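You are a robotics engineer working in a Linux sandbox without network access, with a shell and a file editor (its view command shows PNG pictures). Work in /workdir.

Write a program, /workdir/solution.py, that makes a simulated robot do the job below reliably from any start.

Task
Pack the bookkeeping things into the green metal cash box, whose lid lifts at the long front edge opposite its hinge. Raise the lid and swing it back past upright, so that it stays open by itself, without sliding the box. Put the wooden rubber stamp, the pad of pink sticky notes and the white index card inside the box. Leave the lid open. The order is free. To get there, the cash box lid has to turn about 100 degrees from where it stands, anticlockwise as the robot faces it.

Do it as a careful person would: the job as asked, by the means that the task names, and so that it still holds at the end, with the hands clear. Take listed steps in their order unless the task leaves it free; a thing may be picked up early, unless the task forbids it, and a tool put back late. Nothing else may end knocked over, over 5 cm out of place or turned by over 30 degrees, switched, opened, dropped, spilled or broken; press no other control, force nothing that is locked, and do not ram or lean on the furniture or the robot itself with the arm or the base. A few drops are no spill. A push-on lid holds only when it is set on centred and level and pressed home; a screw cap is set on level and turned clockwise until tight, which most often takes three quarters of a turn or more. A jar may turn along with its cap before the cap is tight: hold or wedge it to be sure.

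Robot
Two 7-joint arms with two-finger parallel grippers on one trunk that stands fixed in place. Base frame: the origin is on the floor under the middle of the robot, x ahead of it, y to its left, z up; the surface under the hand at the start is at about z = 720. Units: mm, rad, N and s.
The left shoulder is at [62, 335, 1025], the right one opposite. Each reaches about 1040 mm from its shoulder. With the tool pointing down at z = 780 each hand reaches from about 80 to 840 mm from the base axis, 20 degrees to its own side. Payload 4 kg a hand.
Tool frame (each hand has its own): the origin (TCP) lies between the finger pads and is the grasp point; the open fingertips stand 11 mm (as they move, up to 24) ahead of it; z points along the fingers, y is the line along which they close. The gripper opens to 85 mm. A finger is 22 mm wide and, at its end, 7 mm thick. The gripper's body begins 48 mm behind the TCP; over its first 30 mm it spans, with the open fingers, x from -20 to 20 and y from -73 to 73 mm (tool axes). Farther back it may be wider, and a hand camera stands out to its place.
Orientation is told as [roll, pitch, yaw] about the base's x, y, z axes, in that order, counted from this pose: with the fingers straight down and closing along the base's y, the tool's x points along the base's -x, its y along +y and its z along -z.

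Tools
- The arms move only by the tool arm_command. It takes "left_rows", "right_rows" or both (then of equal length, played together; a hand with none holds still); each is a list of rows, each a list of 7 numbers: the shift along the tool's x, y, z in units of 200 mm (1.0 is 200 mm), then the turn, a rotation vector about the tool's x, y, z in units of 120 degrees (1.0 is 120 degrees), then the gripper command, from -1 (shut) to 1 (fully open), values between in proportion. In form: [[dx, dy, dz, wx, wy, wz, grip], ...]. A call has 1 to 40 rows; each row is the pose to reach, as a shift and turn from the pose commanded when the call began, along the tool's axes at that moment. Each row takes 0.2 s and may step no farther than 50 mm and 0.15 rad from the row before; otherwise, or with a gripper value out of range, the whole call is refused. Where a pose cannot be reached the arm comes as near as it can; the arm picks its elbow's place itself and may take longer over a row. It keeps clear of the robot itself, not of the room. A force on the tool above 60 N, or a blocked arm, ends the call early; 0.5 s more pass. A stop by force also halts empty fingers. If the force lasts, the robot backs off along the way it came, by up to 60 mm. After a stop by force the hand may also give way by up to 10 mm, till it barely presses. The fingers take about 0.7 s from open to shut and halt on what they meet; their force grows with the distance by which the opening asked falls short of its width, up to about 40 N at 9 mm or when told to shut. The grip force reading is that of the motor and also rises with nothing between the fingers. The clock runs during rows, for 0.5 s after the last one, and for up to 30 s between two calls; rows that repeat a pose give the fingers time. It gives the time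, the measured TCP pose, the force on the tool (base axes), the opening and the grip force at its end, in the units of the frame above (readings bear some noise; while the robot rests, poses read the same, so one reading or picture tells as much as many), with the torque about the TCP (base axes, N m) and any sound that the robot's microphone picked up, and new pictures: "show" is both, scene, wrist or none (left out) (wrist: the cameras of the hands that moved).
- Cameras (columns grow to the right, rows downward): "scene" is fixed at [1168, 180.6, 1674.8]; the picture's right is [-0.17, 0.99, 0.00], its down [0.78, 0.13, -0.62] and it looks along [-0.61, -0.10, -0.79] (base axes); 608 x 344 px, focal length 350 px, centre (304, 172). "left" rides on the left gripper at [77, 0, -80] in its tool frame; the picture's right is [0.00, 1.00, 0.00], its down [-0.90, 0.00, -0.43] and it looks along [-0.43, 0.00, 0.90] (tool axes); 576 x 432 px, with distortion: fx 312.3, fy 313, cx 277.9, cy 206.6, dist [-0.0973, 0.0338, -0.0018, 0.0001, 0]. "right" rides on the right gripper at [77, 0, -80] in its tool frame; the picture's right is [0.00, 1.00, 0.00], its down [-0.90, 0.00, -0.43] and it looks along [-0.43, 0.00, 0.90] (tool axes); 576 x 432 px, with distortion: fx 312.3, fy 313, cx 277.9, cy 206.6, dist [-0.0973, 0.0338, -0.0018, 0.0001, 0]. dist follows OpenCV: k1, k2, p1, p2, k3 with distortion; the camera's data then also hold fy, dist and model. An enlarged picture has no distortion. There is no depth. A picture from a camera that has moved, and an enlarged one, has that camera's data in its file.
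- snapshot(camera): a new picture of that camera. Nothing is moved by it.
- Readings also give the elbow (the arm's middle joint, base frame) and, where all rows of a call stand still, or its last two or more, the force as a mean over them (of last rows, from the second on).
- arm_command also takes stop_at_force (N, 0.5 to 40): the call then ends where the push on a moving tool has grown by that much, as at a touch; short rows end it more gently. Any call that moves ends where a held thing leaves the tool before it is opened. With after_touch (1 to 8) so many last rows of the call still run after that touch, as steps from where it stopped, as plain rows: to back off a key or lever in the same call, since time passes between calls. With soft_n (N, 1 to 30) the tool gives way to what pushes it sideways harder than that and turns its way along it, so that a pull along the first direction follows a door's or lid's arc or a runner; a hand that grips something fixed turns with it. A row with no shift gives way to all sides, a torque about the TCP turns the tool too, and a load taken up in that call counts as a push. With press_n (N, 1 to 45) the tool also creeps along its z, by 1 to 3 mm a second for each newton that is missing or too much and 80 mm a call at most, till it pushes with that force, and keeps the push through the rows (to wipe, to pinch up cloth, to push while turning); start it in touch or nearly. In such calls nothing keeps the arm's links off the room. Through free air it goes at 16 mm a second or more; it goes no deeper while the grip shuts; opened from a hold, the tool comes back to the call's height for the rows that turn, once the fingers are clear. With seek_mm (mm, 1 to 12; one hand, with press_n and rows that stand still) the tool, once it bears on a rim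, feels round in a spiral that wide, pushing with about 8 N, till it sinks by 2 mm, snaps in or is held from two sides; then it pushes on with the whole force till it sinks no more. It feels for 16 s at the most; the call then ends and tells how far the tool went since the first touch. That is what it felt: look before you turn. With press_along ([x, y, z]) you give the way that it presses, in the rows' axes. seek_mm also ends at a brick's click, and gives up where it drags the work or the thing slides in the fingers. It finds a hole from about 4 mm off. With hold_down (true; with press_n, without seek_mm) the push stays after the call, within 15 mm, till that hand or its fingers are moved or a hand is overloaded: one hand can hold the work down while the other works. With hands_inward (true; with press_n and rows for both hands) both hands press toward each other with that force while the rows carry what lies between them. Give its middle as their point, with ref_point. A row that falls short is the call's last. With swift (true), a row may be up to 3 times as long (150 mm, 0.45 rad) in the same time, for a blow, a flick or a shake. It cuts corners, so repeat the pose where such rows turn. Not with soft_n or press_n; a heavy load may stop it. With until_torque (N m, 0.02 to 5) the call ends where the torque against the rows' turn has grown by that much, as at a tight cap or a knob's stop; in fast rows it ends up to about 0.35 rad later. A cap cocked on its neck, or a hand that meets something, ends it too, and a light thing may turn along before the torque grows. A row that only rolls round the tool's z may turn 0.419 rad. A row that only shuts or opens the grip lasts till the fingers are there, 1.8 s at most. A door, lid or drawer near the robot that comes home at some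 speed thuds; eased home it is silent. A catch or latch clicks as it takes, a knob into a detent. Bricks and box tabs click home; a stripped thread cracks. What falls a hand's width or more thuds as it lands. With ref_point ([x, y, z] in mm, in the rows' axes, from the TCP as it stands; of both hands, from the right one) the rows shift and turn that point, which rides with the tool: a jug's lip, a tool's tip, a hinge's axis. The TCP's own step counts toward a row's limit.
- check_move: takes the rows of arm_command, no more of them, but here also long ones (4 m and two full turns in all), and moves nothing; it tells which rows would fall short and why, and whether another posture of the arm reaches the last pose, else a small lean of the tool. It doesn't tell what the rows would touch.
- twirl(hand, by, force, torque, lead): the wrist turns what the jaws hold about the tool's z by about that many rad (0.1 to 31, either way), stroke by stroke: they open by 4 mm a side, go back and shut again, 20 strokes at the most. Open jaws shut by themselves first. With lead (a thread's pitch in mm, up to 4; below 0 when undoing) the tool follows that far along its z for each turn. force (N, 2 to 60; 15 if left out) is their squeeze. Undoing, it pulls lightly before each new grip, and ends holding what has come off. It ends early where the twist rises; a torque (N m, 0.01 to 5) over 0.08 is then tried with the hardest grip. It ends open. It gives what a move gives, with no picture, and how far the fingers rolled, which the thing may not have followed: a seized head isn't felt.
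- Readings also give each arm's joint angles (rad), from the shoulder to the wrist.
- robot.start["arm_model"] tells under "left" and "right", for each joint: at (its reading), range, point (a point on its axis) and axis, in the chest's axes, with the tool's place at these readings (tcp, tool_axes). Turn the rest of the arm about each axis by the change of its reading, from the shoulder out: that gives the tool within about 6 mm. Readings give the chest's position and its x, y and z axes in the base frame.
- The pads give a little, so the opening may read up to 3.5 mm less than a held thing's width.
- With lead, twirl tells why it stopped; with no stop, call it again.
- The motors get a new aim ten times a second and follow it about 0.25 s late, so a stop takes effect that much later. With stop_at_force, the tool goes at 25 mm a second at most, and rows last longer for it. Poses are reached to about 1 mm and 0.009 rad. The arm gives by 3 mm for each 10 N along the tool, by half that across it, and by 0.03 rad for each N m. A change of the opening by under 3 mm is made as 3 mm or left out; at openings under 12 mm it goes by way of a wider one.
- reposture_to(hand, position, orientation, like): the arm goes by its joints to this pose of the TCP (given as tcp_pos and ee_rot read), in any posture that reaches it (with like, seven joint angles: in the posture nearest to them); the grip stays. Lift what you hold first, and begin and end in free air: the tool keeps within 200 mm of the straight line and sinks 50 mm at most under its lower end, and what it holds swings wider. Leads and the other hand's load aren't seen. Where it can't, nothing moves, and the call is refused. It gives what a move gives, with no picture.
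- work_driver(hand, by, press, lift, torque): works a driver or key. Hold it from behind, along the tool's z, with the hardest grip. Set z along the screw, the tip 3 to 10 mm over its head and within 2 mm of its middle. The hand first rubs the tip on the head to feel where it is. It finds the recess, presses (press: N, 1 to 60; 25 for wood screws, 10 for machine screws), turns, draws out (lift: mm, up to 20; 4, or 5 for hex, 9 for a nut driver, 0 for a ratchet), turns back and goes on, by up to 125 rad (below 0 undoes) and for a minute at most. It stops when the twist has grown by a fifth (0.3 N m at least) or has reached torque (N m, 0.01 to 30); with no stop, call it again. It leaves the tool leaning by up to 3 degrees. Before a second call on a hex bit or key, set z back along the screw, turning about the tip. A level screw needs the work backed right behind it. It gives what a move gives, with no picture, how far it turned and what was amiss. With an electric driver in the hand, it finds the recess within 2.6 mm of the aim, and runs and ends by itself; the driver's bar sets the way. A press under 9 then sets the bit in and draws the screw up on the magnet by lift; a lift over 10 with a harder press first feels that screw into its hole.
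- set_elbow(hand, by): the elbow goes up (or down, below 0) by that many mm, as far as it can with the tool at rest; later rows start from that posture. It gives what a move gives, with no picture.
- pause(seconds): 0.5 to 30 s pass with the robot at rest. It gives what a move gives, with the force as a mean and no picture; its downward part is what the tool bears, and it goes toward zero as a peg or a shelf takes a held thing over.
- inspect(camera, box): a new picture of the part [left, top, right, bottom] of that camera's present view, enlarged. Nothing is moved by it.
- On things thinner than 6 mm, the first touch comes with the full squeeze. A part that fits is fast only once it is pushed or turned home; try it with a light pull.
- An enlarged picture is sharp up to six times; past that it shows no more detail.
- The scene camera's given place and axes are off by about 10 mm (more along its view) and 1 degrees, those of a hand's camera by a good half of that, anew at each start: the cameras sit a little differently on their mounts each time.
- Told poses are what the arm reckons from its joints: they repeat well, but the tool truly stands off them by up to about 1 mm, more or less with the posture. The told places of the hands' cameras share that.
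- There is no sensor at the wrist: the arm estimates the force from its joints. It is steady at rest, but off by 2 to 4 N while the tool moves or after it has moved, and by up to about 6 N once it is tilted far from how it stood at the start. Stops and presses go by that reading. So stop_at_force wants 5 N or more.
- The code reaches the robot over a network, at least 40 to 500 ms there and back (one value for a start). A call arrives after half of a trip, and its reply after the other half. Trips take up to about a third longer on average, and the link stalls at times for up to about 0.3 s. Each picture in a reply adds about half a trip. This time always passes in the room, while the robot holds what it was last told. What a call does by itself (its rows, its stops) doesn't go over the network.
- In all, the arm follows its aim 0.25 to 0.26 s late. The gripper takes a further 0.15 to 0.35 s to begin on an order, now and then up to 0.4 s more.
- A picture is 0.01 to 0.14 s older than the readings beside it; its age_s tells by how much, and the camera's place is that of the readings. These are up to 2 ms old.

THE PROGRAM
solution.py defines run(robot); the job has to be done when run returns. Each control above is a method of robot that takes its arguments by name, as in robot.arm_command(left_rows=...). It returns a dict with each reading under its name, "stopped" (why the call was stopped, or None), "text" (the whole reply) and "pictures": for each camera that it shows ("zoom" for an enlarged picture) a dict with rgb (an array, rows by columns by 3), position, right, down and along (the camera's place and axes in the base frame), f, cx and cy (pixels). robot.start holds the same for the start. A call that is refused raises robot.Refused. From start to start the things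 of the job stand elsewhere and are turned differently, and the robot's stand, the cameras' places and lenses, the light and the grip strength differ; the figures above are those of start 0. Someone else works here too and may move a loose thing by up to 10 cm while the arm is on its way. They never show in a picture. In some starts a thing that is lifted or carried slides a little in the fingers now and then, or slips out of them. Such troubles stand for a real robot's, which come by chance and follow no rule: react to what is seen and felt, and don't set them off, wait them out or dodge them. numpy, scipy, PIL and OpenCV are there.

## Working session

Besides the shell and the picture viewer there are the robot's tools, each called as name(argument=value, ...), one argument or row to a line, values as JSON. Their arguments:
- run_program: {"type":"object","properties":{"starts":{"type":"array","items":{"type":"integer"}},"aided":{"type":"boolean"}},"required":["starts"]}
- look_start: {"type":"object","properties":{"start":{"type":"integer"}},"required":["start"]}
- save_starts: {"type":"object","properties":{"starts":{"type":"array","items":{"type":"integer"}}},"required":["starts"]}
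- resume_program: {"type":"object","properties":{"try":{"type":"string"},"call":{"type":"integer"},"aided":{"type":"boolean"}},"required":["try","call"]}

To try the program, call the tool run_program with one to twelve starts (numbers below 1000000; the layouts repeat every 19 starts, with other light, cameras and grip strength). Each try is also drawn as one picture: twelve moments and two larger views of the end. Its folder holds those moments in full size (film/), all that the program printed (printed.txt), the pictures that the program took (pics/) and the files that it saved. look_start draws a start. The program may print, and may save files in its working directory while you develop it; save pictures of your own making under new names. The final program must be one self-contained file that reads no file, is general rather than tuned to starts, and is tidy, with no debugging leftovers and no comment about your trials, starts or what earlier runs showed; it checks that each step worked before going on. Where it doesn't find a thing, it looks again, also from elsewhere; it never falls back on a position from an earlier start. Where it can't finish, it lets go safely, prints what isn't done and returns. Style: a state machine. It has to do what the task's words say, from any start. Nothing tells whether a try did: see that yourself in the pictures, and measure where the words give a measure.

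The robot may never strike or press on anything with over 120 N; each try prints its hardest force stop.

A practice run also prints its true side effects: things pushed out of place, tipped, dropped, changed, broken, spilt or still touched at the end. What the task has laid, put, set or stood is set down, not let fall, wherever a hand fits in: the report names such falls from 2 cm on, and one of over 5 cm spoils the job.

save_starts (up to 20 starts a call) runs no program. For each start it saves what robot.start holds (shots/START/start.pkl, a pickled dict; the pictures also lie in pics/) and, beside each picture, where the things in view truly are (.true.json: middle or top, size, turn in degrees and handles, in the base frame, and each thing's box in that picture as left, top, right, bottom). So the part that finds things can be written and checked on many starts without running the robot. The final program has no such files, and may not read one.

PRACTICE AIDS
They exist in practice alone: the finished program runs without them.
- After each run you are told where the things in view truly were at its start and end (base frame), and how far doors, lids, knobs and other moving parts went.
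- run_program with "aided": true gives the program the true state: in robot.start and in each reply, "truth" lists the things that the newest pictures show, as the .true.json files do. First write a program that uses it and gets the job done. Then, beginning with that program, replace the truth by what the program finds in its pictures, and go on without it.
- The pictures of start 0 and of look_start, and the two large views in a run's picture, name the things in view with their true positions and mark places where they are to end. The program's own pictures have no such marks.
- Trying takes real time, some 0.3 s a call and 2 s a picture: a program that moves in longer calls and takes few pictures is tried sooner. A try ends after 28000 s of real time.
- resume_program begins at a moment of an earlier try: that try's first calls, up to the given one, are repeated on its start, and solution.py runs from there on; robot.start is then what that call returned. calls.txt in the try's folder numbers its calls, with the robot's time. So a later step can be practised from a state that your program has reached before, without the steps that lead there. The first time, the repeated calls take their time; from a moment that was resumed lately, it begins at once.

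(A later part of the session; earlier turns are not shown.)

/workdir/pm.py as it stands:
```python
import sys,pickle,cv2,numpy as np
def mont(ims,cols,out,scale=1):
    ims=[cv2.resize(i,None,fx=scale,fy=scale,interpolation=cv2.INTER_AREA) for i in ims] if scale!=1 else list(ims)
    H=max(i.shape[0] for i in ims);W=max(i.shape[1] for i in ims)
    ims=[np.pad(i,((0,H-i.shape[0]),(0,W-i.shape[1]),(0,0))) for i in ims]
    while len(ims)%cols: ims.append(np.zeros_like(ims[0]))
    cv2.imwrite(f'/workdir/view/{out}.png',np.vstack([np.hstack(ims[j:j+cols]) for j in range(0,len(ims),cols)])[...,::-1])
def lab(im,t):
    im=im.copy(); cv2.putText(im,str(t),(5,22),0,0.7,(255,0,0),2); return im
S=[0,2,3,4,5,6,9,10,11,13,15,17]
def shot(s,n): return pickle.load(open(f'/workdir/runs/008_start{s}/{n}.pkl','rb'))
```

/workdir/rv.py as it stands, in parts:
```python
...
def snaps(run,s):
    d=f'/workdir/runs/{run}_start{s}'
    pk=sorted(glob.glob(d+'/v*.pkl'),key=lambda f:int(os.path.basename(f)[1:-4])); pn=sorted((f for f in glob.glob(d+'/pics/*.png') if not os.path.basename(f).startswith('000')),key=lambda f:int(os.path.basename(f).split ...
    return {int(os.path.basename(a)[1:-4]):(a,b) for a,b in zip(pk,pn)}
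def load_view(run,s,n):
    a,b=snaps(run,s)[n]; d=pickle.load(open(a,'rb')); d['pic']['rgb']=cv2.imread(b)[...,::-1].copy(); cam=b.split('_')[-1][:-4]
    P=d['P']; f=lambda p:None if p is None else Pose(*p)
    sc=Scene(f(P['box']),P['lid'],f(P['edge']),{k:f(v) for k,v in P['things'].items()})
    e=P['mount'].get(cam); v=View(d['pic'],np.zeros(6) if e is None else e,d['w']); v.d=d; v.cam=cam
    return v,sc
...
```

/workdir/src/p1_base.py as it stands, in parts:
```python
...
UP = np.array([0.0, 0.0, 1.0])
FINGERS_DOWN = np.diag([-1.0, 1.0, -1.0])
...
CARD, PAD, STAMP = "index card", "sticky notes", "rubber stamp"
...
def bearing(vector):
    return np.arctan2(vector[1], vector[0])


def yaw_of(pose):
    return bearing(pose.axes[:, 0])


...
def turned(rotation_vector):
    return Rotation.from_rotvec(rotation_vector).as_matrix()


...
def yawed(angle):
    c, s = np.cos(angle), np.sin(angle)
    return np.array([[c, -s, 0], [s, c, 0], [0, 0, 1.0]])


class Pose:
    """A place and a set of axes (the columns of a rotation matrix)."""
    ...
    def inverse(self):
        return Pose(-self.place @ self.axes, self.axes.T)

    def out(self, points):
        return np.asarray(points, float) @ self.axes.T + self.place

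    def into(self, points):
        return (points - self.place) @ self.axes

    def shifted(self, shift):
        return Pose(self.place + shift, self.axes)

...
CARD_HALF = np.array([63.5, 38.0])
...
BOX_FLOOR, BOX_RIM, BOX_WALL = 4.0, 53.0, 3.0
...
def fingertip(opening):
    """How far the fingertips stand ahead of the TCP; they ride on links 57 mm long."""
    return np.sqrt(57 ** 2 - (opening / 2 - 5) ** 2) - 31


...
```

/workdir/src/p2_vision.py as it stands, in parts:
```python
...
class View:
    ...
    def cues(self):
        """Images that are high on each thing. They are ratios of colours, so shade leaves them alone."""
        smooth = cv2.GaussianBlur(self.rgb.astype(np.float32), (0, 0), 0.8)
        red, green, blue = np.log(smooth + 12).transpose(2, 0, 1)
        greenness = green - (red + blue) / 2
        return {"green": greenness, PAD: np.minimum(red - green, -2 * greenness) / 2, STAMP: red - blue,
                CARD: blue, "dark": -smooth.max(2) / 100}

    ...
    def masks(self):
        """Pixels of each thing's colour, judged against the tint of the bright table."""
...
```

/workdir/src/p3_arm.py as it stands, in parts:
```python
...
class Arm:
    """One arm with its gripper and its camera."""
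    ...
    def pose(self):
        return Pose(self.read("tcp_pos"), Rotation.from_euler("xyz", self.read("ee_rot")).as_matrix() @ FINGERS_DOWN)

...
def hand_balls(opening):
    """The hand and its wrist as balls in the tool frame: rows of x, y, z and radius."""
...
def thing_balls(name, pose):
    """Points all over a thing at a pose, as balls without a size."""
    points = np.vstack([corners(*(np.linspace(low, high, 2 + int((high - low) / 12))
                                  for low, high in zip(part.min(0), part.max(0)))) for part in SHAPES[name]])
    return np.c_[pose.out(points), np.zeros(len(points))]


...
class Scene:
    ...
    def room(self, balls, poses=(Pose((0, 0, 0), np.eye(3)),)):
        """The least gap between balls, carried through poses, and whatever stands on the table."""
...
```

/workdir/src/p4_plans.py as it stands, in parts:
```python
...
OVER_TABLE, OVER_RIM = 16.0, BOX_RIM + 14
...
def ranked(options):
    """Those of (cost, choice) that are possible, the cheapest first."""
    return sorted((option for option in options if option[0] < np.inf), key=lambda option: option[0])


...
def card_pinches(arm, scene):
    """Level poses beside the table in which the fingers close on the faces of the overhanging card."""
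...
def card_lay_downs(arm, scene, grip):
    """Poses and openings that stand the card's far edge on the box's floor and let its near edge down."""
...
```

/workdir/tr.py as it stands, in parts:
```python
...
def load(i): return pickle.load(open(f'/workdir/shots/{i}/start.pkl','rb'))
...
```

```bash
cd /workdir; python3 lg.py 017 7 0 9999 sv | grep -v "check stop" | head -120
```

```text
STATE find_box None | box None 0.0 edge None {}
 #1 snap right  T:lid [483,-224,796],-0,None T:stamp [705,115,759],29,0 T:pad [468,82,725],-115,0 T:card [610,253,721],-110,0 T:box [484,-223,746],-45,0
 fit_mount [-2.5 -5.9 11.2 0.4 0 0.4]
 track_box (0.62,[482.1,-220.4,720,45.1],-0.0)
 #3 snap right 
 track_box (0.97,[482.8,-221.5,720,45.1],-0.0)
 #6 snap right 
 track_box (0.76,[486.2,-219.6,720,44.9],-0.0)
 track_box (0.11,[487.7,-218,720,45.1],102.6)
STATE survey None | box [482.8 -221.5 720 45.1] -0.0 edge None {}
 #9 snap left 
 fit_mount [-3.8 1.5 -3.1 0.1 -0.2 -0.2]
 see_solid pad [(0.97,[468.3,81.9,720,65.4],1.0)]
 see_solid stamp [(0.91,[702.6,113.2,720,28.7],1.0)]
 see_table_edge [409.3 120.5 720 135 ]
 #12 snap left 
 see_table_edge [514.9 227 720 135 ]
STATE open_lid pad | box [482.8 -221.5 720 45.1] -0.0 edge [514.9 227 720 135 ] {sticky: [468.3,81.9,720,65.4],rubber: [702.6,113.2,720,28.7]}
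 #17 snap right 
 track_box (0.71,[482.2,-219.9,720,45.1],-0.0)
 #28 snap right  T:lid [576,-131,854],105,None
 track_box (0.27,[484.7,-221.3,720,45.1],-0.0)
 track_box (0.82,[486.5,-219.3,720,45.7],105.0)
STATE locate pad | box [482.2 -219.9 720 45.1] 105.0 edge [514.9 227 720 135 ] {sticky: [468.3,81.9,720,65.4],rubber: [702.6,113.2,720,28.7]}
 #31 snap left 
 see_solid pad [(0.98,[467.8,80.7,720,65.4],1.0)]
STATE grasp pad | box [482.2 -219.9 720 45.1] 105.0 edge [514.9 227 720 135 ] {rubber: [702.6,113.2,720,28.7],sticky: [467.8,80.7,720,65.4]}
 #34 snap left 
 see_solid pad [(0.98,[468.1,80.8,720,65.4],1.0)]
 #37 snap left 
 see_solid pad [(0.99,[468.1,81.1,720,65.5],1.0)]
 #40 arm_ l n=8 stop_at [467.9,81,736.6] F [-0.5,-1,3.5] w 85.1 0.2
STATE set_down pad | box [482.2 -219.9 720 45.1] 105.0 edge [514.9 227 720 135 ] {rubber: [702.6,113.2,720,28.7],sticky: [468.1,81.1,720,65.5]}
 #46 snap right  T:pad [335,-71,742],135,0
 track_box (0.31,[484,-221.5,720,45.4],-0.0)
 track_box (0.74,[486.5,-219.4,720,45.8],105.0)
 #50 arm_ l n=12 stop_at [461.4,-212.7,752] F [-0.1,-1.1,0.3] w 76.0 29.3
 #51 arm_ l n=11 stop_at [461.2,-213.2,740.9] F [-0.7,-0.1,1.5] w 76.0 29.7 stopped in row 10 (left hand): the force on the tool changed by as much as was asked; the commanded pose now lies on the rows line,as far along as the tool got
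STATE check pad | box [482.2 -219.9 720 45.1] 105.0 edge [514.9 227 720 135 ] {rubber: [702.6,113.2,720,28.7],sticky: [461,-212.8,724,-44.9]}
 #56 snap left  T:pad [462,-213,729],135,0
 see_solid pad [(0.98,[460.8,-214,724,45.1],1.0)]
STATE locate card | box [482.2 -219.9 720 45.1] 105.0 edge [514.9 227 720 135 ] {rubber: [702.6,113.2,720,28.7],sticky: [460.8,-214,724,45.1]}
 #57 snap scene 
 see_card [(0.93,[604.7,254.4,720,72.1],1.0)]
 #61 snap left 
 see_card [(1,[609.8,251.5,720,70.5],1.0)]
 see_table_edge [575.5 285.9 720 134.9]
STATE slide_card card | box [482.2 -219.9 720 45.1] 105.0 edge [575.5 285.9 720 134.9] {rubber: [702.6,113.2,720,28.7],sticky: [460.8,-214,724,45.1],index : [609.8,251.5,720,70.5]}
 #64 snap left 
 see_card [(0.98,[609.9,251.8,720,70.5],1.0)]
 #67 arm_ l n=12 stop_at [630.2,237.9,748.1] F [0,-1.8,1.9] w 15.7 0.1 stopped in row 9 (left hand): the force on the tool changed by as much as was asked; the commanded pose now lies on the rows line,as far along as the tool got
 #72 snap left  T:card [585,276,721],-109,0
 see_card [(1,[585.5,274.5,720,71.1],1.0)]
 see_table_edge [574.5 285.5 720 134.9]
STATE pinch_card card | box [482.2 -219.9 720 45.1] 105.0 edge [574.5 285.5 720 134.9] {rubber: [702.6,113.2,720,28.7],sticky: [460.8,-214,724,45.1],index : [585.5,274.5,720,71.1]}
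 #80 arm_ l n=21 stop_at [559.9,319.1,722.1] F [-0.9,-4.8,0.4] w 30.4 0.0
STATE lay_card card | box [482.2 -219.9 720 45.1] 105.0 edge [574.5 285.5 720 134.9] {rubber: [702.6,113.2,720,28.7],sticky: [460.8,-214,724,45.1],index : [585.5,274.5,720,71.1]}
TROUBLE lay_card there is no room to lay the card down
STATE recover card | box [482.2 -219.9 720 45.1] 105.0 edge [574.5 285.5 720 134.9] {rubber: [702.6,113.2,720,28.7],sticky: [460.8,-214,724,45.1],index : [585.5,274.5,720,71.1]}
 #86 snap right  T:card [624,238,811],-111,25
 track_box (0.24,[484.7,-221.4,720,45.1],-0.0)
 track_box (0.67,[486.6,-219.3,720,45.9],105.0)
STATE lay_card card | box [482.2 -219.9 720 45.1] 105.0 edge [574.5 285.5 720 134.9] {rubber: [702.6,113.2,720,28.7],sticky: [460.8,-214,724,45.1],index : [585.5,274.5,720,71.1]}
TROUBLE lay_card there is no room to lay the card down
STATE recover card | box [482.2 -219.9 720 45.1] 105.0 edge [574.5 285.5 720 134.9] {rubber: [702.6,113.2,720,28.7],sticky: [460.8,-214,724,45.1],index : [585.5,274.5,720,71.1]}
 #89 snap right  T:card [624,238,841],-111,25
 track_box (0.25,[484.7,-221.5,720,45.2],-0.0)
 track_box (0.7,[486.5,-219.6,720,45.8],105.0)
STATE lay_card card | box [482.2 -219.9 720 45.1] 105.0 edge [574.5 285.5 720 134.9] {rubber: [702.6,113.2,720,28.7],sticky: [460.8,-214,724,45.1],index : [585.5,274.5,720,71.1]}
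TROUBLE lay_card there is no room to lay the card down
STATE recover card | box [482.2 -219.9 720 45.1] 105.0 edge [574.5 285.5 720 134.9] {rubber: [702.6,113.2,720,28.7],sticky: [460.8,-214,724,45.1],index : [585.5,274.5,720,71.1]}
 #92 snap right  T:card [624,238,871],-111,25
 track_box (0.24,[484.7,-221.4,720,45.2],-0.0)
 track_box (0.72,[486.9,-218.9,720,45.7],105.0)
STATE lay_card card | box [482.2 -219.9 720 45.1] 105.0 edge [574.5 285.5 720 134.9] {rubber: [702.6,113.2,720,28.7],sticky: [460.8,-214,724,45.1],index : [585.5,274.5,720,71.1]}
TROUBLE lay_card there is no room to lay the card down
STATE recover card | box [482.2 -219.9 720 45.1] 105.0 edge [574.5 285.5 720 134.9] {rubber: [702.6,113.2,720,28.7],sticky: [460.8,-214,724,45.1],index : [585.5,274.5,720,71.1]}
STATE put_back card | box [482.2 -219.9 720 45.1] 105.0 edge [574.5 285.5 720 134.9] {rubber: [702.6,113.2,720,28.7],sticky: [460.8,-214,724,45.1],index : [585.5,274.5,720,71.1]}
 #96 arm_ l n=18 stop_at [560,319,721.4] F [0.7,-4.2,2.3] w 2.3 23.8
STATE locate card | box [482.2 -219.9 720 45.1] 105.0 edge [574.5 285.5 720 134.9] {rubber: [702.6,113.2,720,28.7],sticky: [460.8,-214,724,45.1],index : [585.5,274.5,720,71.1]}
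 #104 snap left  T:card [586,275,721],-109,0
 see_card [(1,[585.7,274.4,720,71.2],1.0)]
 see_table_edge [574.6 285.5 720 135 ]
STATE slide_card card | box [482.2 -219.9 720 45.1] 105.0 edge [574.6 285.5 720 135 ] {rubber: [702.6,113.2,720,28.7],sticky: [460.8,-214,724,45.1],index : [585.7,274.4,720,71.2]}
STATE pinch_card card | box [482.2 -219.9 720 45.1] 105.0 edge [574.6 285.5 720 135 ] {rubber: [702.6,113.2,720,28.7],sticky: [460.8,-214,724,45.1],index : [585.7,274.4,720,71.2]}
 #113 arm_ l n=20 stop_at [560.2,320.2,722.3] F [0.9,-0.8,0.8] w 30.4 0.0
STATE lay_card card | box [482.2 -219.9 720 45.1] 105.0 edge [574.6 285.5 720 135 ] {rubber: [702.6,113.2,720,28.7],sticky: [460.8,-214,724,45.1],index : [585.7,274.4,720,71.2]}
TROUBLE lay_card there is no room to lay the card down
STATE recover card | box [482.2 -219.9 720 45.1] 105.0 edge [574.6 285.5 720 135 ] {rubber: [702.6,113.2,720,28.7],sticky: [460.8,-214,724,45.1],index : [585.7,274.4,720,71.2]}
STATE put_back card | box [482.2 -219.9 720 45.1] 105.0 edge [574.6 285.5 720 135 ] {rubber: [702.6,113.2,720,28.7],sticky: [460.8,-214,724,45.1],index : [585.7,274.4,720,71.2]}
 #120 arm_ l n=17 stop_at [560,319.6,721.6] F [1,-2.1,0.6] w 2.3 24.3
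STATE locate card | box [482.2 -219.9 720 45.1] 105.0 edge [574.6 285.5 720 135 ] {rubber: [702.6,113.2,720,28.7],sticky: [460.8,-214,724,45.1],index : [585.7,274.4,720,71.2]}
 #128 snap left  T:card [585,275,721],-109,0
 see_card [(1,[585.5,273.7,720,71 ],1.0)]
 see_table_edge [574.1 285.1 720 134.9]
STATE slide_card card | box [482.2 -219.9 720 45.1] 105.0 edge [574.1 285.1 720 134.9] {rubber: [702.6,113.2,720,28.7],sticky: [460.8,-214,724,45.1],index : [585.5,273.7,720,71 ]}
 #131 snap left 
 see_card [(0.98,[585.9,273.8,720,71 ],1.0)]
 #134 arm_ l n=12 stop_at [605.3,260.1,748.1] F [-1.5,-2.5,1.5] w 15.7 0.3 stopped in row 8 (left hand): the force on the tool changed by as much as was asked; the commanded pose now lies on the rows line,as far along as the tool got
 #139 snap left  T:card [584,277,721],-109,0
 see_card [(1,[584.5,275.4,720,71.2],1.0)]
 see_table_edge [574.5 285.5 720 134.9]
STATE pinch_card card | box [482.2 -219.9 720 45.1] 105.0 edge [574.5 285.5 720 134.9] {rubber: [702.6,113.2,720,28.7],sticky: [460.8,-214,724,45.1],index : [584.5,275.4,720,71.2]}
 #147 arm_ l n=20 stop_at [556.5,317.5,722.2] F [1.7,-2.6,-0.3] w 30.4 0.0
STATE lay_card card | box [482.2 -219.9 720 45.1] 105.0 edge [574.5 285.5 720 134.9] {rubber: [702.6,113.2,720,28.7],sticky: [460.8,-214,724,45.1],index : [584.5,275.4,720,71.2]}
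TROUBLE lay_card there is no room to lay the card down
STATE recover card | box [482.2 -219.9 720 45.1] 105.0 edge [574.5 285.5 720 134.9] {rubber: [702.6,113.2,720,28.7],sticky: [460.8,-214,724,45.1],index : [584.5,275.4,720,71.2]}
STATE put_back card | box [482.2 -219.9 720 45.1] 105.0 edge [574.5 285.5 720 134.9] {rubber: [702.6,113.2,720,28.7],sticky: [460.8,-214,724,45.1],index : [584.5,275.4,720,71.2]}
 #154 arm_ l n=17 stop_at [557,317.5,722.5] F [0.7,0.1,2.1] w 2.3 24.2
STATE locate card | box [482.2 -219.9 720 45.1] 105.0 edge [574.5 285.5 720 134.9] {rubber: [702.6,113.2,720,28.7],sticky: [460.8,-214,724,45.1],index : [584.5,275.4,720,71.2]}
 #162 snap left  T:card [585,276,721],-109,0
 see_card [(1,[585.4,275,720,71.4],1.0)]
 see_table_edge [574.7 285.7 720 134.9]
STATE slide_card card | box [482.2 -219.9 720 45.1] 105.0 edge [574.7 285.7 720 134.9] {rubber: [702.6,113.2,720,28.7],sticky: [460.8,-214,724,45.1],index : [585.4,275,720,71.4]}
STATE pinch_card card | box [482.2 -219.9 720 45.1] 105.0 edge [574.7 285.7 720 134.9] {rubber: [702.6,113.2,720,28.7],sticky: [460.8,-214,724,45.1],index : [585.4,275,720,71.4]}
 #171 arm_ l n=21 stop_at [558.9,321.2,722.1] F [2.1,-1.2,0.1] w 30.4 0.1
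STATE lay_card card | box [482.2 -219.9 720 45.1] 105.0 edge [574.7 285.7 720 134.9] {rubber: [702.6,113.2,720,28.7],sticky: [460.8,-214,724,45.1],index : [585.4,275,720,71.4]}
TROUBLE lay_card there is no room to lay the card down
STATE recover card | box [482.2 -219.9 720 45.1] 105.0 edge [574.7 285.7 720 134.9] {rubber: [702.6,113.2,720,28.7],sticky: [460.8,-214,724,45.1],index : [585.4,275,720,71.4]}
STATE put_back card | box [482.2 -219.9 720 45.1] 105.0 edge [574.7 285.7 720 134.9] {rubber: [702.6,113.2,720,28.7],sticky: [460.8,-214,724,45.1],index : [585.4,275,720,71.4]}
```

```bash
cd /workdir; python3 lg.py 017 6 0 9999 s | grep -v "check stop" | head -90
```

```text
STATE find_box None 
 #1 snap right  T:lid [553,-224,796],-0,None T:stamp [713,42,759],-161,0 T:pad [590,184,725],-171,0 T:card [738,298,721],64,0 T:box [555,-223,746],-45,0
 fit_mount [7.1 -0.7 -1.7 0.1 0.3 -0.2]
 track_box (0.64,[555.7,-223.5,720,45 ],-0.0)
 #3 snap right 
 track_box (0.95,[556.1,-223.8,720,45 ],0.0)
 #6 snap right 
 track_box (0.72,[556.2,-220.8,720,44.7],-0.0)
 track_box (0.1,[557.3,-218.5,720,45.3],105.0)
STATE survey None 
 #9 snap left 
 fit_mount [-4.4 -3.9 5.9 0.3 -0.2 0.2]
 see_solid pad [(0.89,[588.4,186.4,720,9.8],1.0)]
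 see_solid stamp [(0.94,[710.6,42.8,720,19 ],1.0)]
 see_table_edge [478.4 121.8 720 135.2]
 #12 snap left 
 see_table_edge [583.5 228.8 720 135.3]
STATE open_lid pad 
 #17 snap right 
 track_box (0.77,[556.7,-223,720,44.5],-0.0)
 #28 snap right  T:lid [647,-131,854],105,None
 track_box (0.26,[554,-222.3,720,44.1],-0.0)
 track_box (0.69,[556.3,-220,720,45.5],105.0)
STATE locate pad 
 #31 snap left 
 see_solid pad [(0.97,[590.2,184.6,720,9.2],1.0)]
STATE grasp pad 
 #34 snap left 
 see_solid pad []
TROUBLE grasp the pad is not where it was
STATE recover pad 
 #38 snap right 
 track_box (0.21,[556.7,-219.9,720,45.5],-0.0)
 track_box (0.66,[556.6,-219.8,720,45.6],105.0)
STATE locate pad 
 #41 snap left 
 see_solid pad [(0.95,[590.4,184.8,720,9.3],1.0)]
STATE grasp pad 
 #44 snap left 
 see_solid pad []
TROUBLE grasp the pad is not where it was
STATE recover pad 
 #48 snap right 
 track_box (0.21,[556.7,-219.8,720,45.5],-0.0)
 track_box (0.65,[556.6,-219.7,720,45.5],105.0)
STATE locate pad 
 #51 snap left 
 see_solid pad [(0.66,[589.8,184.4,720,9.7],1.0)]
STATE grasp pad 
 #54 snap left 
 see_solid pad []
TROUBLE grasp the pad is not where it was
STATE recover pad 
 #58 snap right 
 track_box (0.21,[556.9,-219.7,720,45.3],-0.0)
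 track_box (0.68,[556.8,-219.4,720,45.3],105.0)
STATE locate pad 
 #61 snap left 
 see_solid pad [(0.97,[590.2,184.7,720,99.2],1.0)]
STATE grasp pad 
 #64 snap left 
 see_solid pad [(0.85,[590.8,185,720,9.2],1.0)]
 #67 snap left 
 see_solid pad [(0.85,[590.2,185.2,720,9.2],1.0)]
 #70 arm_ l n=8 stop_at [589,185.2,738.3] F [-0.9,-2.2,2.8] w 85.3 0.1
STATE set_down pad 
 #75 snap right  T:pad [408,-74,741],44,1
 track_box (0.21,[556.8,-219.9,720,45.3],-0.0)
 track_box (0.62,[556.5,-218.9,720,45 ],105.0)
 #79 arm_ l n=12 stop_at [529.2,-207.3,754.4] F [-1.6,-2.5,1.9] w 76.2 31.4
 #80 arm_ l n=11 stop_at [530.1,-208.4,742.7] F [-0.3,-3.2,3] w 76.2 31.9 stopped in row 10 (left hand): the force on the tool changed by as much as was asked; the commanded pose now lies on the rows line,as far along as the tool got
STATE check pad 
 #85 snap left  T:pad [529,-208,729],44,0
 see_solid pad [(0.99,[528.6,-207.8,724,44.5],1.0)]
STATE locate card 
 #86 snap scene 
 see_card [(0.91,[734,295.1,720,63.7],1.0),(0.61,[699.9,280.4,720,156.7],1.0)]
 #89 snap left 
 see_card [(0.99,[737.7,297.7,720,64.1],1.0)]
 see_table_edge [696.9 338.4 720 135.1]
STATE slide_card card 
 #92 snap left 
 see_card [(1,[737.3,298,720,64.1],1.0)]
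 #95 arm_ l n=13 stop_at [757.3,284.6,745.5] F [-0.6,-2.6,2.3] w 16.0 0.1 stopped in row 10 (left hand): the force on the tool changed by as much as was asked; the commanded pose now lies on the rows line,as far along as the tool got
 #100 snap left  T:card [674,247,721],85,0
 see_card [(0.97,[674.2,247.6,720,84.9],1.0)]
 #103 snap left 
 see_card [(1,[673.8,247.9,720,84.9],1.0)]
 see_table_edge [639.7 281.9 720 135.1]
 #106 snap left 
```

```bash
cd /workdir; rm -f view/a.png; python3 rv.py 3 017:6:31,34,44,54,64,67
```

```text
(no output)
```

View /workdir/view/a.png

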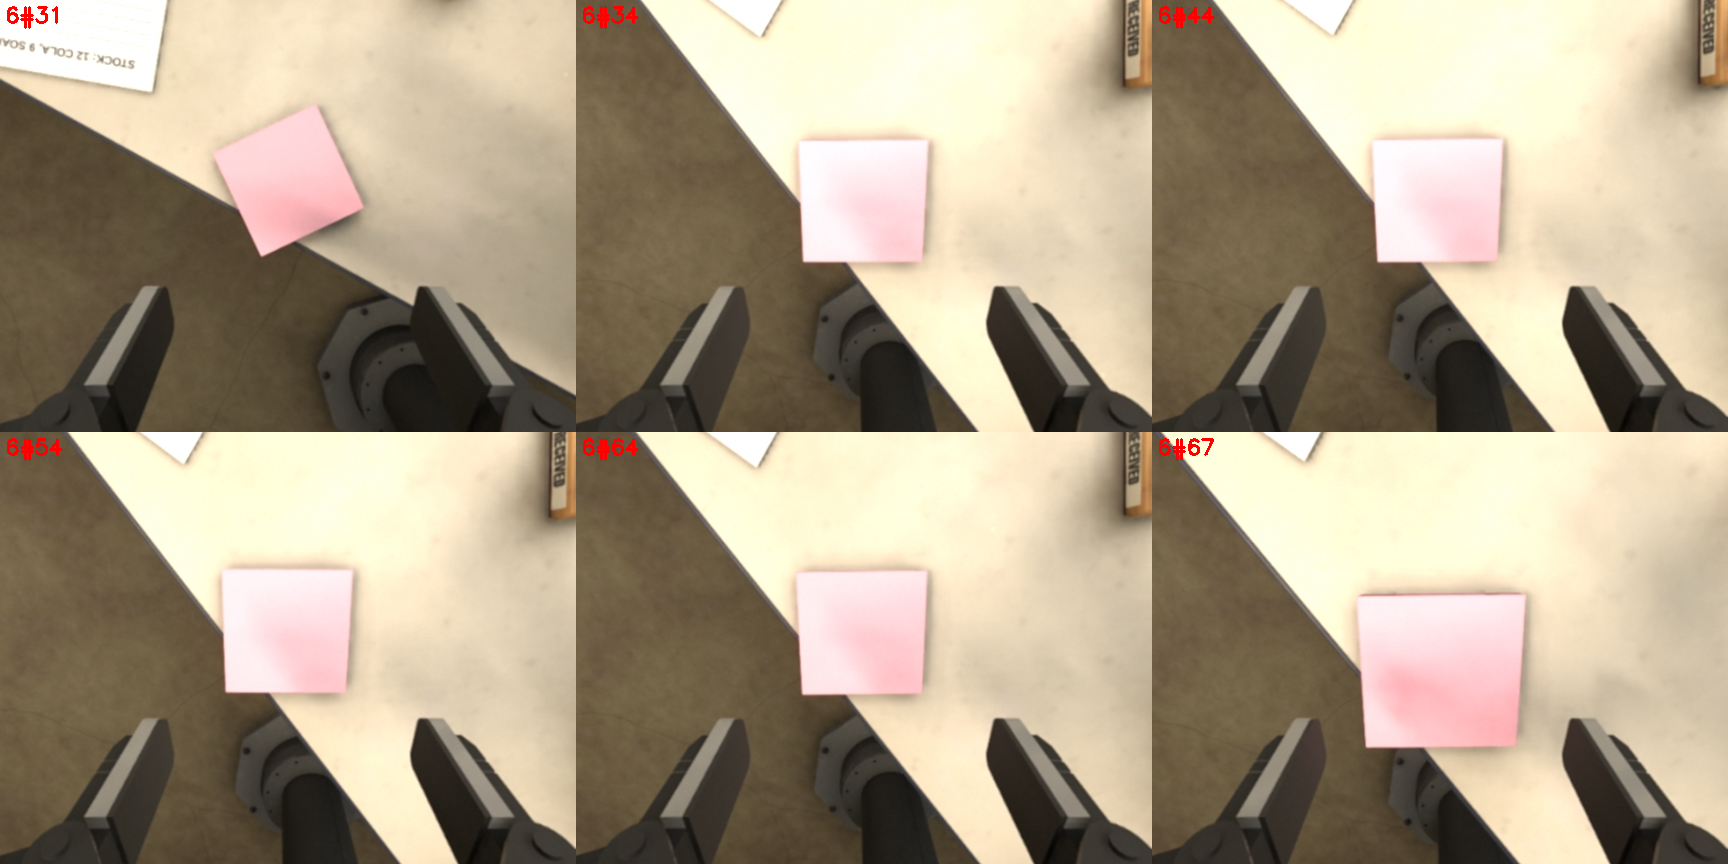

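```bash
cd /workdir; cat > t11.py <<'E'
from rv import *
v,sc=load_view('017',6,34)
for p in [(235,150),(235,200),(235,250),(290,150),(340,150),(330,240),(290,200),(200,100),(380,150),(400,250),(100,200),(170,10)]:
    print(p,v.rgb[p[1],p[0]],{k:round(float(c[p[1],p[0]]),3) for k,c in v.cues.items()},v.masks[PAD][p[1],p[0]])
E
python3 t11.py; python3 lg.py 017 2 0 9999 s | grep -v "check stop" | head -130; ls shots | wc -l; cat t9.py | head -40
```

```text
(235, 150) [255 254 255] {'green': -0.005, 'sticky notes': 0.002, 'rubber stamp': -0.001, 'index card': 5.587, 'dark': -2.549} False
(235, 200) [255 252 253] {'green': -0.011, 'sticky notes': 0.008, 'rubber stamp': 0.009, 'index card': 5.578, 'dark': -2.55} False
(235, 250) [254 244 246] {'green': -0.025, 'sticky notes': 0.021, 'rubber stamp': 0.034, 'index card': 5.553, 'dark': -2.547} False
(290, 150) [255 251 254] {'green': -0.015, 'sticky notes': 0.009, 'rubber stamp': 0.006, 'index card': 5.581, 'dark': -2.549} False
(340, 150) [255 247 250] {'green': -0.022, 'sticky notes': 0.016, 'rubber stamp': 0.018, 'index card': 5.568, 'dark': -2.548} False
(330, 240) [254 206 211] {'green': -0.108, 'sticky notes': 0.098, 'rubber stamp': 0.176, 'index card': 5.409, 'dark': -2.544} True
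(290, 200) [255 220 225] {'green': -0.081, 'sticky notes': 0.071, 'rubber stamp': 0.122, 'index card': 5.464, 'dark': -2.547} True
(200, 100) [255 255 229] {'green': 0.052, 'sticky notes': -0.052, 'rubber stamp': 0.102, 'index card': 5.484, 'dark': -2.549} False
(380, 150) [254 251 217] {'green': 0.064, 'sticky notes': -0.064, 'rubber stamp': 0.152, 'index card': 5.433, 'dark': -2.544} False
(400, 250) [236 218 187] {'green': 0.035, 'sticky notes': -0.035, 'rubber stamp': 0.221, 'index card': 5.295, 'dark': -2.365} False
(100, 200) [117 100  72] {'green': 0.071, 'sticky notes': -0.071, 'rubber stamp': 0.424, 'index card': 4.441, 'dark': -1.177} False
(170, 10) [255 255 255] {'green': 0.0, 'sticky notes': -0.0, 'rubber stamp': 0.0, 'index card': 5.586, 'dark': -2.548} False
STATE find_box None 
 #2 snap right  T:lid [518,-260,796],-0,None T:stamp [572,-101,759],-137,0 T:pad [572,150,725],-73,0 T:card [712,271,721],-43,0 T:box [520,-258,746],-45,0
 fit_mount [3.3 -2.8 7.1 0.3 0.2 0.1]
 track_box (0.63,[520.1,-259,720,44.7],0.0)
 #4 snap right 
 track_box (0.84,[520.4,-258.7,720,44.9],0.0)
 #7 snap right 
 track_box (0.75,[519.8,-257.1,720,45.4],-0.0)
 track_box (0.11,[520.3,-255.6,720,45.4],104.9)
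STATE survey None 
 #10 snap left 
 fit_mount [2.1 -3.4 9 0.4 0.2 0.5]
 see_solid pad []
 #11 snap scene 
 see_solid pad [(0.87,[517.9,167.2,720,18.9],1.0)]
 #14 snap left 
 see_solid pad [(0.98,[571.1,150.1,720,17.4],1.0)]
 #17 snap left 
 see_solid pad [(0.98,[571.2,149.8,720,17.3],1.0)]
 see_solid stamp [(0.97,[571.2,-101.3,720,44 ],1.0)]
 see_table_edge [444.9 85.1 720 135.2]
 #21 snap left 
 see_table_edge [550.3 191.9 720 135.1]
STATE find_parking stamp 
 #22 snap scene 
 see_card [(0.9,[664.5,291.3,720,138.2],1.0)]
 #25 snap left 
 see_card [(1,[711.6,269.7,720,137.5],1.0)]
 #28 snap left 
 see_card [(1,[711.7,269.8,720,137.4],1.0)]
 see_table_edge [670.7 310.9 720 135 ]
 #32 snap left 
 #35 snap left 
STATE locate stamp 
 #38 snap left 
 see_solid stamp [(0.95,[571.2,-102.1,720,42.7],1.0)]
STATE grasp stamp 
 #41 snap left 
 see_solid stamp [(0.96,[572.3,-102.1,720,45 ],1.0)]
 #44 snap left 
 see_solid stamp [(0.96,[572.6,-101.6,720,44.6],1.0)]
 #47 arm_ l n=8 stop_at [572.5,-101.4,786.9] F [-0.9,-0.8,0.3] w 60.5 0.0
STATE set_down stamp 
 #52 arm_ l n=1 stop_at [662.3,-3.7,801] F [-3.1,-0.6,0.1] w 31.2 26.6
 #53 arm_ l n=12 stop_at [663.3,-4.7,787.8] F [-0.7,-0.1,-0.1] w 31.2 26.7 stopped in row 11 (left hand): the force on the tool changed by as much as was asked; the commanded pose now lies on the rows line,as far along as the tool got
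STATE check stamp 
 #58 snap left  T:stamp [662,-4,759],178,0
 see_solid stamp [(0.96,[661.5,-4.1,720,177 ],1.0)]
STATE open_lid pad 
 #63 snap right 
 track_box (0.63,[520.9,-258.4,720,44.6],-0.0)
 #75 snap right  T:lid [612,-166,854],105,None
 track_box (0.2,[520.3,-256.3,720,45.7],-0.0)
 track_box (0.62,[519.9,-256.4,720,45.7],105.0)
STATE locate pad 
 #78 snap left 
 see_solid pad [(0.98,[571.2,149.6,720,17.3],1.0)]
STATE grasp pad 
 #81 snap left 
 see_solid pad [(0.98,[571.4,149.5,720,17.4],1.0)]
 #84 snap left  T:pad [608,100,725],-74,0
 see_solid pad [(0.99,[607.3,100.2,720,15.9],1.0)]
TROUBLE grasp the pad is not where it was
STATE recover pad 
 #88 snap right 
 track_box (0.2,[520.3,-256.3,720,45.6],-0.0)
 track_box (0.6,[520,-256.4,720,45.7],105.0)
STATE locate pad 
 #91 snap left 
 see_solid pad [(0.98,[606.8,99.5,720,15.9],1.0)]
 #94 snap left 
 see_solid pad [(0.98,[607.3,99.9,720,15.7],1.0)]
STATE grasp pad 
 #97 snap left 
 see_solid pad [(0.99,[607.5,99.6,720,15.8],1.0)]
 #100 snap left 
 see_solid pad [(0.99,[607.5,99.6,720,15.9],1.0)]
 #103 arm_ l n=8 stop_at [607.2,99.5,735.9] F [-2.2,1,1.6] w 85.1 0.0
STATE set_down pad 
 #109 snap right  T:pad [373,-109,741],134,0
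 track_box (0.21,[520.7,-256,720,45.4],-0.0)
 track_box (0.61,[519.7,-255.6,720,45.3],105.0)
 #112 arm_ l n=11 stop_at [493.1,-229.7,752.8] F [-1,-0.9,-1] w 76.0 26.3
 #113 arm_ l n=12 stop_at [492.9,-230.7,740.6] F [-3.3,0.7,1] w 76.0 26.7 stopped in row 11 (left hand): the force on the tool changed by as much as was asked; the commanded pose now lies on the rows line,as far along as the tool got
STATE check pad 
 #118 snap left  T:pad [493,-231,729],135,0
 see_solid pad [(0.98,[492.2,-231.3,724,44.6],1.0)]
STATE locate card 
 #121 snap left 
 see_card [(1,[711.8,269.7,720,137.5],1.0)]
 see_table_edge [670.8 310.8 720 135 ]
STATE slide_card card 
 #124 snap left 
 see_card [(1,[711.8,269.5,720,137.5],1.0)]
 #127 arm_ l n=12 stop_at [732.7,256.4,747.5] F [-1.9,0,3.1] w 16.0 0.1 stopped in row 8 (left hand): the force on the tool changed by as much as was asked; the commanded pose now lies on the rows line,as far along as the tool got
 #132 snap left  T:card [681,301,721],-42,0
 see_card [(1,[680.1,299.8,720,137.7],1.0)]
 see_table_edge [669.6 310.3 720 135.1]
STATE pinch_card card 
 #140 arm_ l n=21 stop_at [644.4,333.5,723.1] F [-2.7,0,-2.9] w 30.4 0.0
STATE lay_card card 
 #146 snap right  T:card [398,-133,792],-45,62
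 track_box (0.17,[520.3,-256.3,720,46 ],-0.0)
 track_box (0.61,[520.1,-256.3,720,45.7],105.0)
 #149 snap right  T:card [568,-305,845],-45,50
 track_held_card [-2.8 -2 0 0.4]
 #151 arm_ l n=14 stop_at [544.1,-282.8,816.6] F [-1.2,1.4,-0.4] w 2.4 20.8
STATE check card 
 #161 snap left  T:card [551,-289,731],-46,6
 see_card [(0.78,[553.3,-294.6,724,135.1],1.0)]
STATE locate stamp 
 #164 snap left 
 see_solid stamp [(0.96,[661.3,-4.2,720,-2.5],1.0)]
STATE grasp stamp 
 #167 snap left 
 see_solid stamp [(0.95,[661.3,-4.6,720,177 ],1.0)]
 #170 snap left 
 see_solid stamp [(0.97,[661.1,-5.2,720,-2.2],1.0)]
 #173 arm_ l n=8 stop_at [660.5,-2.5,786.9] F [-2.9,0,0.8] w 60.5 0.0
STATE set_down stamp 
 #178 snap right  T:stamp [403,-138,772],-136,0
 track_box (0.18,[520.5,-256.4,720,45.4],-0.0)
 track_box (0.51,[519.2,-257.4,720,45.9],105.0)
 #181 arm_ l n=12 stop_at [532.6,-285,803] F [0.5,0.1,3.4] w 31.2 26.9
 #182 arm_ l n=11 stop_at [533.4,-285.3,799.9] F [0,2.3,1.7] w 30.7 26.8 stopped in row 6 (left hand): the force on the tool changed by as much as was asked; the commanded pose now lies on the rows line,as far along as the tool got
STATE check stamp 
 #187 snap left  T:stamp [538,-290,772],-136,6 T:card [551,-289,730],-46,6
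 see_solid stamp []
 see_colour_in_box stamp [539.9 -291.8 720 44.6]
STATE review stamp 
19
from rv import *
v,sc=load_view('013',4,59); c=sc.things[CARD]
print([(q,p.place) for q,p in see_card(v,c.place,30,TABLE)])
for n in (130,133,150,152,154,175):
    v,sc=load_view('013',7,n)
    print([(round(q,2),middle_of(STAMP,p),np.degrees(yaw_of(p)).round(),p.axes[2,2].round(2)) for q,p in see_solid(v,STAMP,TABLE)])
```

```bash
cd /workdir; cat > off.py <<'E'
from rv import *
class R:
    def __init__(s,n): s.start=pickle.load(open(f'/workdir/shots/{n%19}/start.pkl','rb'))
def arm_at(s,pose=None):
    a=Arm(R(s),'left')
    if pose is not None:
        a.reading=dict(a.reading); a.reading['left_tcp_pos']=pose.place; a.reading['left_ee_rot']=Rotation.from_matrix(pose.axes@FINGERS_DOWN).as_euler('xyz')
    return a
def show(p): return np.r_[p.place,np.degrees(yaw_of(p))]
E
cat > t12.py <<'E'
from off import *
v,sc=load_view('017',7,86); P=v.d['P']; grip=Pose(*P['grip']); arm=arm_at(7,Pose(*P['left']))
print(arm.shoulder, grip.place, grip.axes.round(2))
box=sc.box; tip=fingertip(0); scene=sc
holding = np.vstack([hand_balls(0), thing_balls(CARD, grip)])
for quarter, x, tilt in itertools.product(range(4), (-20,-10,0, 10, 20), radians([38, 50])):
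    half = CARD_HALF[1 - quarter % 2]
    flat = box * Pose((x, half - 105, BOX_FLOOR + 3), yawed(quarter * np.pi / 2)) * grip.inverse()
    askew = np.arccos(np.clip(-flat.axes[:, 2] @ box.axes[:, 1], -1, 1))
    if askew>radians(70): continue
    far_edge = box.out((0, -105, BOX_FLOOR + 3))
    touch = Pose(far_edge, turned(box.axes[:, 0] * tilt)) * flat.shifted(-far_edge)
    ps=[touch.shifted(UP * z) for z in (0, 30, OVER_RIM)]
    print(quarter,x,round(np.degrees(tilt)),round(np.degrees(askew)),box.into(touch.place),'hand',round(scene.room(hand_balls(0),ps),1),'card',round(scene.room(thing_balls(CARD,grip),ps),1),'reach',round(min(map(arm.spare_reach,ps))))
for c,p in ranked(card_pinches(arm,sc))[:8]:
    print(round(c,1),p.place,round(np.degrees(bearing(p.axes[:,2]))),len(ranked(card_lay_downs(arm,sc,p.inverse()*sc.things[CARD]))))
E
python3 t12.py
```

```text
[  62.   335.  1024.9] [13.1  2.  49.8] [[-0.9  0.4  0. ]
 [-0.   0.  -1. ]
 [-0.4 -0.9 -0. ]]
0 -20 38 26 [ 13.8 -45.7  56. ] hand -39.8 card -0.5 reach 195
0 -20 50 26 [ 13.8 -57.2  67.2] hand -29.2 card -0.5 reach 147
0 -10 38 26 [ 23.8 -45.7  56. ] hand -49.4 card 2.5 reach 193
0 -10 50 26 [ 23.8 -57.2  67.2] hand -38.9 card 2.5 reach 146
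0 0 38 26 [ 33.8 -45.7  56. ] hand -59.1 card 11.1 reach 192
0 0 50 26 [ 33.8 -57.2  67.2] hand -48.5 card 10.9 reach 145
0 10 38 26 [ 43.8 -45.7  56. ] hand -60.4 card 2.5 reach 191
0 10 50 26 [ 43.8 -57.2  67.2] hand -50.0 card 2.5 reach 143
0 20 38 26 [ 53.8 -45.7  56. ] hand -57.8 card -0.5 reach 189
0 20 50 26 [ 53.8 -57.2  67.2] hand -56.6 card -0.5 reach 142
1 -20 38 64 [-58.8 -29.6  68.6] hand -6.8 card 11.1 reach -44
1 -20 50 64 [-58.8 -44.   82.9] hand 9.4 card 10.9 reach -66
1 -10 38 64 [-48.8 -29.6  68.6] hand -12.5 card 11.1 reach -39
1 -10 50 64 [-48.8 -44.   82.9] hand 5.0 card 10.9 reach -61
1 0 38 64 [-38.8 -29.6  68.6] hand -18.3 card 11.1 reach -33
1 0 50 64 [-38.8 -44.   82.9] hand 4.1 card 10.9 reach -55
1 10 38 64 [-28.8 -29.6  68.6] hand -13.4 card 11.1 reach -28
1 10 50 64 [-28.8 -44.   82.9] hand 4.8 card 10.9 reach -50
1 20 38 64 [-18.8 -29.6  68.6] hand -6.0 card 11.1 reach -22
1 20 50 64 [-18.8 -44.   82.9] hand 8.8 card 10.9 reach -45
15.5 [559.9 320.  722. ] -45 0
15.7 [560.5 321.9 722. ] -40 0
15.8 [561.3 323.6 722. ] -35 0
16.1 [557.1 317.2 722. ] -45 0
16.2 [562.3 325.2 722. ] -30 0
16.2 [557.7 319.  722. ] -40 0
16.3 [562.7 322.8 722. ] -45 0
16.3 [558.5 320.8 722. ] -35 0
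```

```bash
cd /workdir; python3 lg.py 017 2 187 260 s | grep -v "check stop" | head -50; rm -f view/a.png; python3 - <<'E'
from rv import *
s=snaps('017',2); print([n for n in s if n>150][:14])
ns=[n for n in s if n>155 and 'left' in s[n][1]]
ns=[ns[0]]+[n for n in ns if n>186][:5]
mont([lab(load_view('017',2,n)[0].rgb,str(n)) for n in ns],3,'a',1)
E
```

```text
 #187 snap left  T:stamp [538,-290,772],-136,6 T:card [551,-289,730],-46,6
 see_solid stamp []
 see_colour_in_box stamp [539.9 -291.8 720 44.6]
STATE review stamp 
 #190 snap left 
 see_solid pad [(0.7,[491.7,-230.9,724,44.5],1.0)]
 #193 snap left 
 see_card []
 see_colour_in_box card None
 #194 snap scene 
 see_card []
 #197 snap left 
 see_card [(0.67,[550.6,-289.8,720,133.5],1.0)]
 #200 snap left 
 see_card []
 see_colour_in_box card None
 #203 snap left 
 see_card [(0.6,[551.5,-290.6,720,133.4],1.0)]
 #206 snap left 
 see_card []
 see_colour_in_box card None
 #210 snap left 
 see_card []
 see_colour_in_box card None
 #214 snap left 
 see_card []
 see_colour_in_box card None
 #217 snap left 
 see_card [(0.62,[875.9,24.4,720,89 ],1.0)]
 #221 snap left 
 see_card []
 see_colour_in_box card None
 #225 snap left 
 see_card []
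 see_colour_in_box card None
 #228 snap left 
 see_card []
 see_colour_in_box card None
 #231 snap left 
 see_card []
 see_colour_in_box card None
 #235 snap left 
 see_solid stamp []
 see_colour_in_box stamp [539.2 -291.2 720 44.6]
 #238 snap right 
 track_box (0.15,[520.2,-256.5,720,45.7],-0.0)
 track_box (0.57,[520,-256.5,720,45.7],105.0)
STATE locate card 
 #239 snap scene 
 see_card []
[161, 164, 167, 170, 178, 187, 190, 193, 194, 197, 200, 203, 206, 210]
```

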